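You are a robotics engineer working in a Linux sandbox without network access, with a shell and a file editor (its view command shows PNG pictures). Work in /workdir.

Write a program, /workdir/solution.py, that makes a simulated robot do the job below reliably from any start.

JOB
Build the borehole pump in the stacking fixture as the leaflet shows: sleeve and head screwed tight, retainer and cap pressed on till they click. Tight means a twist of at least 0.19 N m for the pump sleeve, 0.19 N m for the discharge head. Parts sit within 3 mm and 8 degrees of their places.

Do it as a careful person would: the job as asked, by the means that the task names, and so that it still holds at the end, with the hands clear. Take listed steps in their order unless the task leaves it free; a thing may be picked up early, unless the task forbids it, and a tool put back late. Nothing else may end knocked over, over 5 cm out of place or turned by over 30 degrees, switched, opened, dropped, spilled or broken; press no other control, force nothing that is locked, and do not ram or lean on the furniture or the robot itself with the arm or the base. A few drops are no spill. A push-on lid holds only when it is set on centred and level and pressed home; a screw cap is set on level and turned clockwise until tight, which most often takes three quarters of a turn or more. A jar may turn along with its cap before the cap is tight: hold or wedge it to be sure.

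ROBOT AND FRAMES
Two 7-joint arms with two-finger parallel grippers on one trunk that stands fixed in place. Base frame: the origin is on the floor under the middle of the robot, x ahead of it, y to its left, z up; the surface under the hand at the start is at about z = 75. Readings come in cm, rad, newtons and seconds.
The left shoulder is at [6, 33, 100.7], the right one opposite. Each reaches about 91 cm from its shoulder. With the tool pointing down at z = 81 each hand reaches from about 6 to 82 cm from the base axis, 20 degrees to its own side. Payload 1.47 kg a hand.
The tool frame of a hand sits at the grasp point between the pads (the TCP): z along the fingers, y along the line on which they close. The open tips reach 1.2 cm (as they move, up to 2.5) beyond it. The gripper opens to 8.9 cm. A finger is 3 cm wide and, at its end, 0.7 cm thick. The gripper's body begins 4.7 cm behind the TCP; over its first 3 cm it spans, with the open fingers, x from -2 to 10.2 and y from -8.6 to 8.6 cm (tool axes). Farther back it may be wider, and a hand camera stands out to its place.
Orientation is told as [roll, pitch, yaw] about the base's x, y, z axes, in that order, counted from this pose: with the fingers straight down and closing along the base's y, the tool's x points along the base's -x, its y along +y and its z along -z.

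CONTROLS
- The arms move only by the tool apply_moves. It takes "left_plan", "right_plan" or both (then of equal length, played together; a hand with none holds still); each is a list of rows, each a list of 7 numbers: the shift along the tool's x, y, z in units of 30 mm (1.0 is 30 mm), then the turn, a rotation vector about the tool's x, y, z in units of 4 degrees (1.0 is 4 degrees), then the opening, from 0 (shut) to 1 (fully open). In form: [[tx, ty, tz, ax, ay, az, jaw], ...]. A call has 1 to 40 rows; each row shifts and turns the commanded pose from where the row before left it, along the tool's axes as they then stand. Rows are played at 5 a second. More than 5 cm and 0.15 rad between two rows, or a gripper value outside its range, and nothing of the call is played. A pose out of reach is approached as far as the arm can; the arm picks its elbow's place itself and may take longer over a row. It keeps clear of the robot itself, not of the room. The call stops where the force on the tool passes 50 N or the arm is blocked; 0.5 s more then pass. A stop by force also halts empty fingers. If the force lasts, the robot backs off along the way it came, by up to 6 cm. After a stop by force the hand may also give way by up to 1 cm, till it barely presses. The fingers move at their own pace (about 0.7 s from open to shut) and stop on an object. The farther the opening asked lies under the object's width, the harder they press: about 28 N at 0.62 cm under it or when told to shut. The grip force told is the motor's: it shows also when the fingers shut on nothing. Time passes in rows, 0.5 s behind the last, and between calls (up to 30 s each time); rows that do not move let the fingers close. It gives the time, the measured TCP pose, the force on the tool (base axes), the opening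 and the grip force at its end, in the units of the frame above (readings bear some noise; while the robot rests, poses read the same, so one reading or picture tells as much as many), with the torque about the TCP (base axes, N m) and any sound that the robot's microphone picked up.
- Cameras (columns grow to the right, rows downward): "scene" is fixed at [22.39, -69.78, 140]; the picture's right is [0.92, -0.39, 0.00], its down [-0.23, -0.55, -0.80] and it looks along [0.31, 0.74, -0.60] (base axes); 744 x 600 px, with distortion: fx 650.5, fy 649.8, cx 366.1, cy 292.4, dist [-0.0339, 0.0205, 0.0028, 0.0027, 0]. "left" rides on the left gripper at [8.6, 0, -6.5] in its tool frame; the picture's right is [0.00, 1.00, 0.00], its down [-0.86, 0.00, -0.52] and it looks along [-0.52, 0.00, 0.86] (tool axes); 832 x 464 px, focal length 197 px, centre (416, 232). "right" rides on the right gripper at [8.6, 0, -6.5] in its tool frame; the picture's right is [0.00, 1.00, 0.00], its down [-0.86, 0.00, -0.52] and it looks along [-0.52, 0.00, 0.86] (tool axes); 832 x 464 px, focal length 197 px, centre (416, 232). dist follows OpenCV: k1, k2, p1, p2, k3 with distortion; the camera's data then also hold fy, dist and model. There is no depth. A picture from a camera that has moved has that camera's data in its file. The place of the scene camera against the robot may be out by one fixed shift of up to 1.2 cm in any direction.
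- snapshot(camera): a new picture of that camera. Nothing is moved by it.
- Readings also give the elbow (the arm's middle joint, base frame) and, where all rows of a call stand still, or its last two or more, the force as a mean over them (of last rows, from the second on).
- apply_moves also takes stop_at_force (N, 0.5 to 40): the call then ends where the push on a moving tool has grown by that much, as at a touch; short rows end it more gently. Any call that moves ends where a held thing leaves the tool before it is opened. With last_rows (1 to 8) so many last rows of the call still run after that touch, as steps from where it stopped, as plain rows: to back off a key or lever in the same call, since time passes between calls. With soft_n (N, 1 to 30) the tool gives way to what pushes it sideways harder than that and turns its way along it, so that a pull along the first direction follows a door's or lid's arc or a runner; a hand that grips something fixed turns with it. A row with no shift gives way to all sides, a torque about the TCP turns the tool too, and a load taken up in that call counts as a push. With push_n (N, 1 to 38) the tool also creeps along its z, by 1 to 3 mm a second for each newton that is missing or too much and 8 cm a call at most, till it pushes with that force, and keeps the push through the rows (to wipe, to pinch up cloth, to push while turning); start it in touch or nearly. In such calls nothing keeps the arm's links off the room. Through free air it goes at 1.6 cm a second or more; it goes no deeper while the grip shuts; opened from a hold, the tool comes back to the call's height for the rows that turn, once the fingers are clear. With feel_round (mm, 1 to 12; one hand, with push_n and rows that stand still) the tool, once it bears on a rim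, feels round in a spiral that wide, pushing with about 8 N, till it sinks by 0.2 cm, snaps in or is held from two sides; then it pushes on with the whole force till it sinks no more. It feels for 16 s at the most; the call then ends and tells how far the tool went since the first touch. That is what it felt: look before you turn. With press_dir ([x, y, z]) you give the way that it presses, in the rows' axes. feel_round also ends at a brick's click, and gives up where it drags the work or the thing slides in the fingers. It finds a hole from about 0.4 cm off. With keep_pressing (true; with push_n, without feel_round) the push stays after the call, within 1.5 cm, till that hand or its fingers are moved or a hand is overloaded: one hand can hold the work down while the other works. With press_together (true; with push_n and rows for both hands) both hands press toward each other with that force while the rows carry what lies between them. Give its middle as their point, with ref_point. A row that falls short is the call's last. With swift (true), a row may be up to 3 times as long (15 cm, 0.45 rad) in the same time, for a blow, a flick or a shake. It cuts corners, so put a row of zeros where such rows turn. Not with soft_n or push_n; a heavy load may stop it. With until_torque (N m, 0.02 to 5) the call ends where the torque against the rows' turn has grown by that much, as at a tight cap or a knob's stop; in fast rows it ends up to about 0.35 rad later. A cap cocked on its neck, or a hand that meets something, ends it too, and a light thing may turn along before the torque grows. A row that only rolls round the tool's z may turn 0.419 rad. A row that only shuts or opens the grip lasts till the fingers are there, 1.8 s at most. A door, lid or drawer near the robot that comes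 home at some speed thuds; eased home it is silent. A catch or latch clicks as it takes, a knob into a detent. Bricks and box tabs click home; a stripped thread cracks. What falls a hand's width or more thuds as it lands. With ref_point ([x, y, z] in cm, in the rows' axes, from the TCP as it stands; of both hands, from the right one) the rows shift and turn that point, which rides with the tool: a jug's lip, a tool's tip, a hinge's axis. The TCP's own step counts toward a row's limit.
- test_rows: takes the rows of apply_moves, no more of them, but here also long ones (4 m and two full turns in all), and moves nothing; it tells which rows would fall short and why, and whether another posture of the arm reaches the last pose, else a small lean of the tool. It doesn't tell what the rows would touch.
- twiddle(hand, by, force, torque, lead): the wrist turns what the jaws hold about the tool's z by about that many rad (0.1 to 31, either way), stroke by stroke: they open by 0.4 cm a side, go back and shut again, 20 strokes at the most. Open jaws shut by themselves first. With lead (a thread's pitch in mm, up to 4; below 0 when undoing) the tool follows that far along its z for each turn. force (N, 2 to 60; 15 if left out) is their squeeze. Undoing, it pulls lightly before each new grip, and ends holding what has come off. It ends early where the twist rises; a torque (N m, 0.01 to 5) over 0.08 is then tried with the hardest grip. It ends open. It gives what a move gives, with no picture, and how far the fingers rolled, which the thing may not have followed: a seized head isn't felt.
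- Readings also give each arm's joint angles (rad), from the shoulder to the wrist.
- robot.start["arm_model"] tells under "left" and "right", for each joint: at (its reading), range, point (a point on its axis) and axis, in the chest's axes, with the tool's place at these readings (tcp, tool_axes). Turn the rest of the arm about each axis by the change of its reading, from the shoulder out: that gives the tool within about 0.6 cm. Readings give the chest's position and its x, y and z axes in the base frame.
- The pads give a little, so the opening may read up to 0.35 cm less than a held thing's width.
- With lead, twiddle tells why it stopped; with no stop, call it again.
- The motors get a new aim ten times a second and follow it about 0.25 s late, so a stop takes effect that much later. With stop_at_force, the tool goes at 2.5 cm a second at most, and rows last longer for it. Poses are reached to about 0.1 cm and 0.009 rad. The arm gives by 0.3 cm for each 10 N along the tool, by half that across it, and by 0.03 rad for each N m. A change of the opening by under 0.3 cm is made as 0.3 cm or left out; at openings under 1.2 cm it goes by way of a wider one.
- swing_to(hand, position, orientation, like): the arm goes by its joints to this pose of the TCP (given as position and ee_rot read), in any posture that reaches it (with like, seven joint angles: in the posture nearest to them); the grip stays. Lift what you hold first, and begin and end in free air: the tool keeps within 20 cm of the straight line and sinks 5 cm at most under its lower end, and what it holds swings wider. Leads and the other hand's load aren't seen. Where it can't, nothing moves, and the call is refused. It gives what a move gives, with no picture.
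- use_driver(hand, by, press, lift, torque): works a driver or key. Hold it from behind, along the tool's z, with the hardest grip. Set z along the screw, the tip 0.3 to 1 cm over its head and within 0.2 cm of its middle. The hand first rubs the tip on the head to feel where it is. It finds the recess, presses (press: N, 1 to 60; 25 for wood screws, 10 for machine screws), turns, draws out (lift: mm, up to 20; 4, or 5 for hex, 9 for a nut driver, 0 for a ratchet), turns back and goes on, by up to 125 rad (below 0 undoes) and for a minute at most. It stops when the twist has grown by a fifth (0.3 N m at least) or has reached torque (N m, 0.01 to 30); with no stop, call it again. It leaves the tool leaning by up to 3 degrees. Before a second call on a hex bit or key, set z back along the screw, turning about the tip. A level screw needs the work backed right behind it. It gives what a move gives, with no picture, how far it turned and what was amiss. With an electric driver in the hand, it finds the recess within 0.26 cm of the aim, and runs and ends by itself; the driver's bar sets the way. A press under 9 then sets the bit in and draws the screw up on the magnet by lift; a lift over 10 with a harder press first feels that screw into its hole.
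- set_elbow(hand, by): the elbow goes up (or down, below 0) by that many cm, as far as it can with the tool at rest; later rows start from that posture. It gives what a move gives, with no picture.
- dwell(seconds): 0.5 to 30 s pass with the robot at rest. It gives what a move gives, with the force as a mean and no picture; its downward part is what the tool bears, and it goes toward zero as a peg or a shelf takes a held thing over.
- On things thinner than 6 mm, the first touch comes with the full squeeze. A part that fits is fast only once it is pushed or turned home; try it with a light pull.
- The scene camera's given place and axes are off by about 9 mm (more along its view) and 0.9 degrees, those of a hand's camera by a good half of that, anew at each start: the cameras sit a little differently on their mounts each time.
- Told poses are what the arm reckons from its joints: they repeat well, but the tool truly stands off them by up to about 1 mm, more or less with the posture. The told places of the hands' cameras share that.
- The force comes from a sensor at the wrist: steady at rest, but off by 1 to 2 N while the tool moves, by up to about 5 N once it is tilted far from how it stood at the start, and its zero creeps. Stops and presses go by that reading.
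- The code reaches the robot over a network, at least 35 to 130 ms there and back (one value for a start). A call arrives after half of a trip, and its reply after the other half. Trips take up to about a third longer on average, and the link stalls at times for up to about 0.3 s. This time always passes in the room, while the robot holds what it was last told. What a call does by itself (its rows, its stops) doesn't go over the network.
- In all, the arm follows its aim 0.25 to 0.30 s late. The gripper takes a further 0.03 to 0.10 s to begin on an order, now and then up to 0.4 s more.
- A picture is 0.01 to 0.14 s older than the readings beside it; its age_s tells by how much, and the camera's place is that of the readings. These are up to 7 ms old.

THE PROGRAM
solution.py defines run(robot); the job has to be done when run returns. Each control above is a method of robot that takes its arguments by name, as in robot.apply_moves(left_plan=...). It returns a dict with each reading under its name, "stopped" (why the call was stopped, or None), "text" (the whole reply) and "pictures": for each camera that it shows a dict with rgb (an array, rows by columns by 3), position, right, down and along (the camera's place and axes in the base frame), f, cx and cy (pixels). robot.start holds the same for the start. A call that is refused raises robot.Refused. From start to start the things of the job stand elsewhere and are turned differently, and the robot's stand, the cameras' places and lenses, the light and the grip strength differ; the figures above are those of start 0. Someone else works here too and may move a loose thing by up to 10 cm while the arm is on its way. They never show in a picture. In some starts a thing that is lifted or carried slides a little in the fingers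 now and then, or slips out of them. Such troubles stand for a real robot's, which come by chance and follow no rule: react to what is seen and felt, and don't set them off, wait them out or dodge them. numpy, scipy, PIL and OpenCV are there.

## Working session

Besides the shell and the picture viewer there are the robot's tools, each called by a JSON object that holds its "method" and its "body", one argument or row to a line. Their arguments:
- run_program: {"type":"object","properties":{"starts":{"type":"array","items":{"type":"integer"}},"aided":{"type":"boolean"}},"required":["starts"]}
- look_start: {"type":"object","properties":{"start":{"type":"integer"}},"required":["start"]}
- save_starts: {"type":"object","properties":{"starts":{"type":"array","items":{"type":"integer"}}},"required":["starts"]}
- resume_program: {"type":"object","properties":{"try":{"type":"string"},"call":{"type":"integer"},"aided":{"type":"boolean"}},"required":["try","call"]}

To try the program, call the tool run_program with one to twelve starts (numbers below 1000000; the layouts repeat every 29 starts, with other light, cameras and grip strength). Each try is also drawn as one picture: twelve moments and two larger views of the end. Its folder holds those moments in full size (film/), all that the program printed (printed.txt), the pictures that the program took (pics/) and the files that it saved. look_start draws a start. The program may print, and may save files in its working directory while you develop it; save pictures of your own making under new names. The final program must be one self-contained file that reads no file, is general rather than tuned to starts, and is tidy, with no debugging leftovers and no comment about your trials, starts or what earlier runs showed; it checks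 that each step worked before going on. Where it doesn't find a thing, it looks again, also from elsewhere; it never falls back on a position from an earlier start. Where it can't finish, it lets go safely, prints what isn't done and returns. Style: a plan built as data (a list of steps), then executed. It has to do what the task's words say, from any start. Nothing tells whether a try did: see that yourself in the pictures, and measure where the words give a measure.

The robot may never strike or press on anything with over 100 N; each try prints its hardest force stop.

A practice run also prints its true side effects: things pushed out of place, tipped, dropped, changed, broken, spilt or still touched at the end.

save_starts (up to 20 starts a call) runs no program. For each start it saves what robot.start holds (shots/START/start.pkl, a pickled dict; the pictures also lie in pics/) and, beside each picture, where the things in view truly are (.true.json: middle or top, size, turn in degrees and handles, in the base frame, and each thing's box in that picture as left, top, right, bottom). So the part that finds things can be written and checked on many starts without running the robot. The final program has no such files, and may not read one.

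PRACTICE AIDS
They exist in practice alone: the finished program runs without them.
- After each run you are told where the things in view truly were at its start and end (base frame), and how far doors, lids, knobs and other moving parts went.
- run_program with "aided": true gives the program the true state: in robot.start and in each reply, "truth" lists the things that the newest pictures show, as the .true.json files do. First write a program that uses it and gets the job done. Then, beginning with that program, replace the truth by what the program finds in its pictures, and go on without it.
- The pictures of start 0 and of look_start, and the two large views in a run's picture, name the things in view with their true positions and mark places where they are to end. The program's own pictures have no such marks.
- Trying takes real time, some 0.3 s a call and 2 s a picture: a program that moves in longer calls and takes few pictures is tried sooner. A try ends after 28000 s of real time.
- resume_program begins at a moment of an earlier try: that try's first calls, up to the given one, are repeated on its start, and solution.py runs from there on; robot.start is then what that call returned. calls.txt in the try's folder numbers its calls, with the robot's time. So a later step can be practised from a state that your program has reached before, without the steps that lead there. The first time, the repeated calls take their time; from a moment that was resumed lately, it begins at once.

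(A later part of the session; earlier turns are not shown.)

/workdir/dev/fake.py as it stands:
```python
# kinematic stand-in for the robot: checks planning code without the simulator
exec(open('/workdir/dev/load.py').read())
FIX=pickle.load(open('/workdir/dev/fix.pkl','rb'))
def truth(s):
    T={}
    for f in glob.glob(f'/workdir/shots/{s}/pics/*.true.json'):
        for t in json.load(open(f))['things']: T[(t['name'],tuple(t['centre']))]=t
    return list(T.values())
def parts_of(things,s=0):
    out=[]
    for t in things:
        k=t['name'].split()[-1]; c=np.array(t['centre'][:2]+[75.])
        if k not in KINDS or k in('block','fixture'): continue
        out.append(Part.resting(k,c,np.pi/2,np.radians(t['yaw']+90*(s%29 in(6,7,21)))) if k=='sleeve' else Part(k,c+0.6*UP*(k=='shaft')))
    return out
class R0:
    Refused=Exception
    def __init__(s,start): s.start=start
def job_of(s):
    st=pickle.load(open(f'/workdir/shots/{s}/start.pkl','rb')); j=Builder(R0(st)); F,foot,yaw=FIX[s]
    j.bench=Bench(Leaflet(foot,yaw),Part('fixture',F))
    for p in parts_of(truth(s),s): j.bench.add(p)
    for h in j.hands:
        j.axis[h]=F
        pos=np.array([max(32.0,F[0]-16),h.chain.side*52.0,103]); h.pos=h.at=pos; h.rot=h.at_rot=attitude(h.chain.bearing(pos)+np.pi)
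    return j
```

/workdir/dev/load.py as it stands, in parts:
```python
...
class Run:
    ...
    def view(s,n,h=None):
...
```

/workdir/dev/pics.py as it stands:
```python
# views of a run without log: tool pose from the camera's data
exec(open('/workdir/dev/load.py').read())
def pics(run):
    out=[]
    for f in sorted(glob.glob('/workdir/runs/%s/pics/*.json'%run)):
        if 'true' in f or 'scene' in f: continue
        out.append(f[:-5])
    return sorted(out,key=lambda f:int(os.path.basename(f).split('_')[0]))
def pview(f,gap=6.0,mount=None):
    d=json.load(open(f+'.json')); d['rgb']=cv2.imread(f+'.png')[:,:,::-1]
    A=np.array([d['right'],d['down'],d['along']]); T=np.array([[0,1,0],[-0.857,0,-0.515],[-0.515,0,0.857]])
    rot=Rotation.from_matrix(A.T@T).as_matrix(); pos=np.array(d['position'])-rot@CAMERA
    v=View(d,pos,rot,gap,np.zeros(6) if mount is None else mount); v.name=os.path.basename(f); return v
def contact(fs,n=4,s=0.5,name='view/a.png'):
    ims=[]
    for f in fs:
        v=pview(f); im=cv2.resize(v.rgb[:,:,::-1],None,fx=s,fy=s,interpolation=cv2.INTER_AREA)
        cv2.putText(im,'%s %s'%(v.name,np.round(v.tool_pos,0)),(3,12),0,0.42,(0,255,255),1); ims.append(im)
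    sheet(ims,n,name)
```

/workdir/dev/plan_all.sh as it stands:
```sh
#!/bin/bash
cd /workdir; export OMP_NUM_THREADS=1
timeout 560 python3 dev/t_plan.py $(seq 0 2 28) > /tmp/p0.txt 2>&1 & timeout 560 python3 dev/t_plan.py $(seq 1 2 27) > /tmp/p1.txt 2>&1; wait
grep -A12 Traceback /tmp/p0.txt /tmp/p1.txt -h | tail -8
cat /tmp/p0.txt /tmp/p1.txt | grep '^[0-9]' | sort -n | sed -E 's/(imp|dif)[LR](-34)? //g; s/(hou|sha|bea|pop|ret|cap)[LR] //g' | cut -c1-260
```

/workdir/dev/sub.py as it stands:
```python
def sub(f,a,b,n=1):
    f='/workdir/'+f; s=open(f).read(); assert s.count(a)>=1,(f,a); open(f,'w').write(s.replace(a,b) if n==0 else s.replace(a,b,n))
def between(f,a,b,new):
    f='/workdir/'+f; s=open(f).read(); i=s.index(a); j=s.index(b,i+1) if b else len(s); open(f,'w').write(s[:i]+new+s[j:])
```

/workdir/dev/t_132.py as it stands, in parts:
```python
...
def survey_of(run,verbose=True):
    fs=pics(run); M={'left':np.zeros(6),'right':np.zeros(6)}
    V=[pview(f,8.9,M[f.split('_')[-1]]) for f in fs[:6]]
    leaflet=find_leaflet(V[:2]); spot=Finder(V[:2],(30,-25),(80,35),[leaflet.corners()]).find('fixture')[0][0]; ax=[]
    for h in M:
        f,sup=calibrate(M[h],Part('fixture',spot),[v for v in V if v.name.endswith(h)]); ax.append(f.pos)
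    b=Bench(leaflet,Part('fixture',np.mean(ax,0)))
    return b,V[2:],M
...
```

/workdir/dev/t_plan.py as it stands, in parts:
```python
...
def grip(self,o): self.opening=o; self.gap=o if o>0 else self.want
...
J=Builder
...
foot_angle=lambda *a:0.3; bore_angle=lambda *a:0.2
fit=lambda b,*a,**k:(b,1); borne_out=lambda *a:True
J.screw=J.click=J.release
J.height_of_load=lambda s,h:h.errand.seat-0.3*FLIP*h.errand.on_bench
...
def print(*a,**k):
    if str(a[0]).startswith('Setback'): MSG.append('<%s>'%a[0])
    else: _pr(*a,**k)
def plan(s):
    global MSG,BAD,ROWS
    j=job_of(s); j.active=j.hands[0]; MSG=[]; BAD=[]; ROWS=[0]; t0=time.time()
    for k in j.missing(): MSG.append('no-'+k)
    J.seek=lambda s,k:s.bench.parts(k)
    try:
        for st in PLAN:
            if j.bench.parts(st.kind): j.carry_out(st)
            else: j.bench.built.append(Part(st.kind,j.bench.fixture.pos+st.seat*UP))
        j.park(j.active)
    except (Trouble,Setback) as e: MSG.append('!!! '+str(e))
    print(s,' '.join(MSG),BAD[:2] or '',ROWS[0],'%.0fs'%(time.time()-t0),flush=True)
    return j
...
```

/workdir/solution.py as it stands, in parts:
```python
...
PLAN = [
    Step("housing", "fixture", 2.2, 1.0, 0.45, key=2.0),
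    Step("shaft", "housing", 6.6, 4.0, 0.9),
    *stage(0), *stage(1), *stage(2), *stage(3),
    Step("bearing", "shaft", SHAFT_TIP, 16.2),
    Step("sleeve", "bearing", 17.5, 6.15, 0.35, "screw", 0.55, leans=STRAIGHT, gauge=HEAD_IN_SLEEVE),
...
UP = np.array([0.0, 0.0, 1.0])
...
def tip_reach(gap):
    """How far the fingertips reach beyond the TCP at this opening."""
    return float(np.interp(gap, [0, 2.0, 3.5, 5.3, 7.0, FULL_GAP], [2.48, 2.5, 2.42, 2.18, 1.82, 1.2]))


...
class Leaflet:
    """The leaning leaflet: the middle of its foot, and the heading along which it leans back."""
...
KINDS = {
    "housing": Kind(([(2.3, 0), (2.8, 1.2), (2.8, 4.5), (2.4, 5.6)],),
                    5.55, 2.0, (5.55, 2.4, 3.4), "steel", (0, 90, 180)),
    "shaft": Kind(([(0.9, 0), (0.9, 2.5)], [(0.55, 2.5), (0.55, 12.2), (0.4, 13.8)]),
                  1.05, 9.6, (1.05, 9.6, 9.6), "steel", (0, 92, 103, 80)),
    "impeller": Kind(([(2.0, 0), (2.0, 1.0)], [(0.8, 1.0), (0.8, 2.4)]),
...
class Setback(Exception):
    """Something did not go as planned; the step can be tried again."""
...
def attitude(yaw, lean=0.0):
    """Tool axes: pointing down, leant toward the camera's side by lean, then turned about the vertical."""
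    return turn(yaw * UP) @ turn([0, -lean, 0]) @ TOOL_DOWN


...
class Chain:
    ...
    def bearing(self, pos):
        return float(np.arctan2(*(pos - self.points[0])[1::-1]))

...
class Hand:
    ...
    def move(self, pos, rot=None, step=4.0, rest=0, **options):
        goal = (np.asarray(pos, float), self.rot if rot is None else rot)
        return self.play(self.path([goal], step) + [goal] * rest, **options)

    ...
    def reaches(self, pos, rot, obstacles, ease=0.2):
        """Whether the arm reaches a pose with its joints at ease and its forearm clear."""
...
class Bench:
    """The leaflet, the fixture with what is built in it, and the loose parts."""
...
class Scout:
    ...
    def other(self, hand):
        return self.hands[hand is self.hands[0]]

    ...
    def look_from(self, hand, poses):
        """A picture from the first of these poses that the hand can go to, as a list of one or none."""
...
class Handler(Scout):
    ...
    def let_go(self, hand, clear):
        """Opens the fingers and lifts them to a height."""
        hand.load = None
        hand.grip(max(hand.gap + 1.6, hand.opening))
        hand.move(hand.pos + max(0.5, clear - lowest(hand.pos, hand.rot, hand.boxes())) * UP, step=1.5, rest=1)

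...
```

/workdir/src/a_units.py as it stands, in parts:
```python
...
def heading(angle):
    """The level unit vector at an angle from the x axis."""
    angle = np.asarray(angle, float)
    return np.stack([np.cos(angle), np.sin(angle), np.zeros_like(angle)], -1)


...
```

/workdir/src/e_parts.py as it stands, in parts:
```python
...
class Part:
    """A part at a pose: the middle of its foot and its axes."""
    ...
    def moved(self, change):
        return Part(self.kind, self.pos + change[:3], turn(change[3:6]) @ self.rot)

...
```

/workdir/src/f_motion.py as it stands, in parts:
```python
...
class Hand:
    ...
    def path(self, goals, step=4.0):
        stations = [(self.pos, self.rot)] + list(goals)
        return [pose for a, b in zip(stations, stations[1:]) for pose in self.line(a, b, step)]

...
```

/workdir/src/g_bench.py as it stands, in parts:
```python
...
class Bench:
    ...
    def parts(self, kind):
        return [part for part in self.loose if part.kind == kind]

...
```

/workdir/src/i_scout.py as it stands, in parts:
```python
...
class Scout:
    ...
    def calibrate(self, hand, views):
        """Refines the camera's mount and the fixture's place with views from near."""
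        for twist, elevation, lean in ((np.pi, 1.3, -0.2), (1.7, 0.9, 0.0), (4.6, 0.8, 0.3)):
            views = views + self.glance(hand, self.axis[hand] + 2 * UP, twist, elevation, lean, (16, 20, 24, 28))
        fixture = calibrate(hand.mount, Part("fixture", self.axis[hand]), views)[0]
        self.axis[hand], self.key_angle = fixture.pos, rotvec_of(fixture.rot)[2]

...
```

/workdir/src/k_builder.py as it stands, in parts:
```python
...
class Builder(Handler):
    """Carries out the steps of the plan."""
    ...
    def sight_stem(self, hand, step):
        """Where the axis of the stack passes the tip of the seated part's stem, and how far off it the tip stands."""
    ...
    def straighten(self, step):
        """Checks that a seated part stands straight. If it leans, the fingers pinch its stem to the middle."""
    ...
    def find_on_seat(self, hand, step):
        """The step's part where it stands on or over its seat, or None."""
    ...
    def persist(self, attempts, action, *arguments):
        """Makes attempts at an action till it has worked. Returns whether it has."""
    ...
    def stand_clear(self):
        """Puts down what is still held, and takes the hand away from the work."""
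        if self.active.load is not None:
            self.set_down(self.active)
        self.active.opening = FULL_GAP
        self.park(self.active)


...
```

```bash
cd /workdir; cat > dev/t_stem.py <<'E'
exec(open('/workdir/dev/t_132.py').read().split("if __name__")[0])
def tip_of(v,axis):
    head=Part('head',np.r_[axis[:2],75+17.5]); head,hs=fit(head,[v],(0.1,0.1,0.05,0,0,0),4)
    m=np.r_[head.pos[:2],75+23.3]; p,s=fit(Part('stem tip',m),[v],(0.6,0.6,0,0,0,0),14)
    return p.pos-m,s,hs,p,head
fs=pics('027_start131'); M=np.zeros(6)
V=[pview(f,8.9,M) for f in fs[:12] if f.endswith('right')]
ax,_=calibrate(M,Part('fixture',np.array([43,0,75.])),V[:3]); ax,s=calibrate(M,ax,V[1:6])
for f in fs:
    if os.path.basename(f).split('_')[0] in ('434','564','694','1839'):
        v=pview(f,3.6,M); t,s,hs,p,h=tip_of(v,ax.pos); print(v.name,t,'%.2f %.2f'%(s,hs))
o=[]
for r in sorted(glob.glob('runs/02[348]_*')):
    R=Run(os.path.basename(r)); i=[k for k,l in enumerate(R.log) if 'BUILT poppet' in l][0]; j=[k for k,l in enumerate(R.log) if 'BUILT retainer' in l][0]
    n=[int(l[1:].split()[0]) for l in R.log[i:j] if 'mouth-axis' in l][0]; v=R.view(n); t,s,hs,p,h=tip_of(v,R.axis[v.hand]); o.append('%.2f/%.2f'%(np.linalg.norm(t),s))
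print(' '.join(o))
E
python3 dev/t_stem.py
python3 - <<'E'
exec(open('/workdir/dev/sub.py').read())
sub('dev/t_plan.py',"fit=lambda b,*a,**k:(b,1);","LEAN=[]\ndef fit(b,*a,**k):\n    if b.kind=='stem tip' and len(LEAN)%4<3:\n        LEAN.append(1); return b.moved(np.r_[0.6*heading(len(LEAN)*1.05),0,0,0]),1\n    if b.kind=='stem tip': LEAN.append(1)\n    return b,1\n_lf=J.look_from\ndef lf(s,h,p):\n    o=_lf(s,h,p); h.want=1.2 if s.bench.built and s.bench.built[-1].kind=='poppet' and h.opening==4.2 else getattr(h,'want',0)\n    if not o and h.opening==4.2: MSG.append('(nopinch)')\n    return o\nJ.look_from=lf\n")
sub('dev/t_plan.py',"\n borne_out","\nborne_out")
sub('dev/t_plan.py',"if str(a[0]).startswith('Setback'): MSG","if 'leans on' in str(a[0]): pass\n    elif str(a[0]).startswith('Setback'): MSG")
sub('dev/t_plan.py',"J.seek=lambda s,k:s.bench.parts(k)","J.scour=lambda s,k:[]")
E
bash dev/plan_all.sh
```

```text
434_right [-0.66  -0.649  0.   ] 0.54 0.80
564_right [-0.75  -0.575  0.   ] 0.59 0.76
694_right [-0.751 -0.544  0.   ] 0.52 0.78
1839_right [-0.829 -0.356  0.   ] 0.59 0.81
0.09/0.61 0.05/0.85 0.05/0.78 0.09/0.63 0.04/0.67 0.08/0.70 0.08/0.57 0.07/0.72 0.02/0.61 0.08/0.67 0.08/0.70 0.06/0.85 0.07/0.67 0.13/0.78 0.03/0.72 0.11/0.59 0.05/0.65 0.07/0.80 0.04/0.73 0.06/0.65 0.10/0.72 0.04/0.83
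0 difR-15 sleR-74 v-13,-16 heaR v-11,-30 sleR123 v-12,-16 sleL45 v-12,18 sleL heaR  1979 33s
1 sleL-90 v-3,34 heaR v3,-18 heaL v3,-18 sleL123 v-13,18 sleR45 v-11,-14 sleL heaR popR-15  2091 19s
2 sleR45 v-5,-36 impR-15 impR-43 heaR v-14,-1 sleR123 v-11,-18 sleL-74 v-7,18 sleL heaL popR15  2016 19s
3 sleR45 v-5,-18 heaR v15,-33 sleR123 v-5,-18 sleL-74 v-15,11 sleL heaR popR-15 capR-30 v-5,-18  2145 33s
4 sleL33 v-13,16 difR-15 heaL v-14,-19 sleL123 v-14,16 sleR-60 v-1,-18 sleL heaL popR-15 (nopinch) (nopinch) (nopinch) capR-43 v-7,-18  2088 55s
5 sleL45 v-13,12 heaR v-5,-18 sleL123 v-7,18 sleR45 v-17,-2 sleL heaL retR-15 v-7,-18 v-5,-18  2243 38s
6 sleR-74 v-3,-16 heaR v5,-24 sleR123 v-7,-17 sleL45 v-11,19 sleL heaR  1993 48s
7 sleR-90 v-1,-28 beaL-15 heaR v4,-17 sleR123 v-9,-18 sleL-74 v-7,18 sleL heaR popR-15  2110 17s
8 beaL-15 sleR45 v-7,-18 heaR v-16,0 sleR123 v-7,-18 sleL45 v-12,18 sleL heaL  1991 15s
9 sleL60 v1,28 impL-30 heaL v-3,-14 sleL123 v-7,20 sleR45 v-17,-12 sleR heaR  2001 18s
10 houL-15 impL-30 impR-30 difR-15 sleR45 v-7,-18 heaR v-2,-31 sleR123 v-7,-18 sleL45 v-7,24 sleL heaR  2014 21s
11 sleR-74 v-5,-18 heaL v9,6 sleR123 v-4,-17 sleL45 v-11,20 sleL heaL  2058 13s
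12 sleR45 v-6,-16 heaR v18,-36 sleR123 v-7,-18 sleL45 v-4,18 sleL heaR  2010 17s
13 v-7,14 sleR45 v-7,-18 heaR v6,-13 sleR123 v-7,-18 sleR45 v-7,-18 sleR heaR popR-15  2043 21s
14 sleR74 v-15,-22 heaR v3,-13 sleR123 v-15,-22 sleL-60 v-7,26 sleL heaR  1985 15s
15 sleL45 v11,24 impL-30 difL-15 beaL-30 heaR-15 v-11,-16 heaL v-11,-16 sleL123 v-17,12 sleR-74 v-17,-4 sleR heaR popR30 v-11,-16  2172 26s
16 sleR45 v-3,-18 retR-43 v-17,8 houR-15 difR-30 beaL-15 heaR-15 v-11,-30 heaL v-11,-30 sleR123 v-1,-18 sleL-60 v-9,22 sleL heaL  2331 31s
17 sleL-74 v-9,32 beaL-15 heaL v-12,9 sleL123 v-6,22 sleR-60 v-4,-18 sleL heaL popR-15 v-5,-18  2101 23s
18 difR-15 sleR45 v-13,-22 heaR v1,-24 sleR123 v-13,-22 sleL-90 v-7,20 sleL heaR  1971 15s
19 sleR45 v-1,-26 heaR v-9,-39 sleR123 v0,-20 sleR45 v0,-26 sleR heaR  1915 18s
20 sleL-90 v-9,20 houL-15 impL-15 difL-15 heaR v-5,-20 heaL v-5,-20 sleL123 v-13,18 sleR-60 v-17,-24 sleL heaR  2249 87s
21 sleR45 v-5,-14 beaL-15 heaR v16,-31 sleR123 v-7,-18 sleL45 v-7,18 sleL heaR  2042 14s
22 impL-15 impL-30 sleR45 v-4,-18 heaR v-8,-30 sleR123 v-5,-17 sleL60 v-17,12 sleL heaR  2039 15s
23 sleR45 v1,-18 difR-15 heaR v-10,-25 sleR123 v1,-18 sleL60 v-9,18 sleL heaR  2000 15s
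24 sleR-90 v-1,-26 heaR v-14,-26 sleR123 v-1,-26 sleL60 v-7,20 sleL heaR  1998 17s
25 impL-15 impR-30 difR-30 sleR45 v-17,-8 heaR v0,-15 sleR123 v-17,-8 sleL45 v-13,18 sleR heaR  2007 20s
26 sleL45 v-5,18 heaR v-11,-22 heaL v-11,-22 sleL123 v-5,18 sleL45 v-5,18 sleL heaR  1955 17s
27 impL-30 sleR60 v-7,-18 heaR v-17,0 sleR123 v-3,-22 sleR45 v-7,-18 sleL heaL v-5,-18  1993 50s
28 difR-15 sleR45 v-17,-12 heaR v-5,-20 sleR123 v-17,-12 sleL45 v-13,18 sleL heaR  2023 14s
```

```bash
cd /workdir; python3 - <<'E'
exec(open('/workdir/dev/sub.py').read())
between('src/k_builder.py','    def straighten(','    def find_on_seat(','''    def straighten(self, step):
        """Checks that a seated part stands straight. If it leans, the fingers pinch its stem to the middle."""
        width, fixed = KINDS[step.kind].width, self.bench.fixed
        pos = self.bench.fixture.pos + (step.entry + 0.2 + tip_reach(width)) * UP
        hand = max(self.active, self.other(self.active),
                   key=lambda hand: hand.reaches(pos, attitude(hand.chain.bearing(pos) + np.pi), fixed, 0.23))
        middle, off = self.sight_stem(hand, step)
        if np.linalg.norm(off) < 0.2:
            return
        hand.opening, pos[:2] = width + 3, middle[:2]
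        rots = [attitude(np.arctan2(off[1], off[0]) + side * np.pi / 2 + aside)
                for aside in (0, 0.35, -0.35, 0.7, -0.7) for side in (1, -1)]
        if self.look_from(hand, ((pos + 2 * UP, rot) for rot in rots if hand.reaches(pos, rot, fixed))):
            hand.move(hand.pos + pos + 2 * UP - hand.at)
            if not hand.move(hand.pos - 2 * UP, step=0.3, rest=1, stop_at_force=6):
                hand.grip(0)
            self.let_go(hand, middle[2] + 1.5)
        raise Setback("the %s leans on its seat" % step.kind)

''')
E
OMP_NUM_THREADS=1 timeout 280 python3 dev/t_plan.py 4 5 | cut -c1-250 &
OMP_NUM_THREADS=1 timeout 280 python3 dev/t_plan.py 27 20 | cut -c1-250; wait
python3 - <<'E'
exec(open('/workdir/dev/t_132.py').read().split("if __name__")[0])
b,V,M=survey_of('027_start131'); fs=pics('027_start131'); ax={}
for h in M:
    vs=[pview(f,8.9,M[h]) for f in fs[2:12] if f.endswith(h)]
    f,s=calibrate(M[h],b.fixture,vs); ax[h]=f.pos; print(h,len(vs),M[h],f.pos,s)
open('/workdir/dev/x_lean.py','w').write('''

def _run(robot):
    j = Builder(robot)
    j.bench = Bench(Leaflet(np.array(%r), %r), Part("fixture", np.array(%r)))
    for hand, mount, axis in zip(j.hands, %r, %r):
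        hand.mount[:], j.axis[hand], hand.opening = mount, np.array(axis), hand.gap
    j.bench.block = Part("block", np.array([39.9, 19.2, 75.0]))
    j.bench.built = [Part(s.kind, j.bench.fixture.pos + (s.seat - s.sinks) * UP) for s in PLAN[:-2]]
    print("straight", j.persist(5, j.straighten, PLAN[-3]))
    for step in PLAN[-2:]:
        if not j.persist(2, j.build, step):
            return
        j.bench.built.append(Part(step.kind, j.bench.fixture.pos + (step.seat - step.sinks) * UP))
    j.stand_clear()
''' % (b.leaflet.foot.tolist(), float(b.leaflet.yaw), b.fixture.pos.tolist(), [M[h].tolist() for h in ('left','right')], [ax[h].tolist() for h in ('left','right')]))
E
cat build.sh; ./build.sh dev/x_lean.py; tail -5 solution.py
```

```text
4 sleL33 v-13,16 houR shaL impL-34 difR-34 impL-34 difR-34 impL difR-15 impL difL beaL heaL v-14,-19 sleL123 v-14,16 sleR-60 v-1,-18 sleL heaL popR-15 retL capR-43 v-7,-18 capL  2178 69s
5 sleL45 v-13,12 houL shaL impL-34 difL-34 impL-34 difR-34 impL difR impL difR beaL heaR v-5,-18 sleL123 v-7,18 sleR45 v-17,-2 sleL heaL popL retR-15 v-7,-18 retL capR v-5,-18 capL  2229 48s
27 houL shaL impL-34 difL-34 impL-34 difL-34 impL difL impL-30 difL beaL sleR60 v-7,-18 heaR v-17,0 sleR123 v-3,-22 sleR45 v-7,-18 sleL heaL popL retR v-5,-18 retL capL  1991 80s
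20 sleL-90 v-9,20 houL-15 shaL impL-34 difR-34 impL-34 difR-34 impL difR impL-15 difL-15 beaL heaR v-5,-20 heaL v-5,-20 sleL123 v-13,18 sleR-60 v-17,-24 sleL heaR popL retL capL  2253 112s
left 5 [-0.158  0.38   0.412  0.009  0.011 -0.005] [43.124 -0.003 75.   ] 0.8456492959518594
right 5 [ 0.354 -0.054 -0.143 -0.004  0.006 -0.007] [43.034  0.05  75.   ] 0.857080276041584
#!/bin/bash
# usage: build.sh [final | extra dev files]
cd /workdir
if [ "$1" = final ]; then cat src/*.py > solution.py; else cat src/*.py dev/z_debug.py "$@" > solution.py; fi
python3 -c "import ast,sys; exec(compile(open('solution.py').read(),'solution.py','exec'),{'__name__':'x'})" && wc -l solution.py
2307 solution.py
    for step in PLAN[-2:]:
        if not j.persist(2, j.build, step):
            return
        j.bench.built.append(Part(step.kind, j.bench.fixture.pos + (step.seat - step.sinks) * UP))
    j.stand_clear()
```

{"method": "resume_program", "body": {
  "try": "027_start131",
  "call": 376,
  "aided": true
}}

```text
start 131: the program ran to its end; ended at 976 s after 56 calls; force stops 0; side effects: none; picture: runs/029_start131/film.png
truly, at the start (base frame, cm): intake housing middle [43.0, 33.7, 77.8], turned 140.0 degrees; pump shaft middle [39.9, 19.2, 82.5], turned -103.0 degrees; stage impeller middle [32.3, 21.6, 76.2], turned 175.0 degrees; stage diffuser middle [25.7, 5.0, 76.2], turned 180.0 degrees; stage impeller middle [24.8, 41.8, 76.2], turned 97.0 degrees; stage diffuser middle [27.9, -26.7, 76.2], turned -9.0 degrees; stage impeller middle [27.0, 11.9, 76.2], turned 174.0 degrees; stage diffuser middle [24.0, -17.8, 76.2], turned 71.0 degrees; stage impeller middle [33.5, 8.3, 76.2], turned 59.0 degrees; stage diffuser middle [44.4, -12.3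, 76.2], turned 158.0 degrees; top bearing middle [28.5, 28.5, 75.8], turned 175.0 degrees; valve poppet middle [21.7, -30.3, 76.8], turned -165.0 degrees; pump sleeve middle [28.8, -6.8, 77.7], turned -115.0 degrees; discharge head middle [29.7, -37.0, 77.5], turned 64.0 degrees; valve retainer middle [42.2, -24.3, 75.9], turned 142.0 degrees; outlet cap middle [50.5, -38.7, 75.6], turned -65.0 degrees
truly, at the end (base frame, cm): intake housing middle [43.0, 0.0, 78.8], turned 90.0 degrees; valve poppet middle [43.0, 0.1, 96.5], turned -125.0 degrees; pump sleeve middle [43.0, 0.0, 87.3], turned 39.0 degrees; discharge head middle [43.0, 0.0, 95.0], turned -33.0 degrees; valve retainer middle [43.0, 0.0, 97.8], turned 172.0 degrees; outlet cap middle [43.0, 0.0, 98.4], turned -17.0 degrees; shaft block middle [39.9, 19.2, 76.2], turned -103.0 degrees
Setback: the poppet leans on its seat.
straight True
```

```bash
cd /workdir && ./build.sh final && wc -l solution.py && awk 'length>120' solution.py | head && python3 -m pyflakes solution.py 2>&1 | head; python3 -c "import ast;ast.parse(open('solution.py').read())"; ls
```

```text
2148 solution.py
2148 solution.py
python3.13: No module named pyflakes
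build.sh
dev
pics
runs
shots
solution.py
src
start0
view
```

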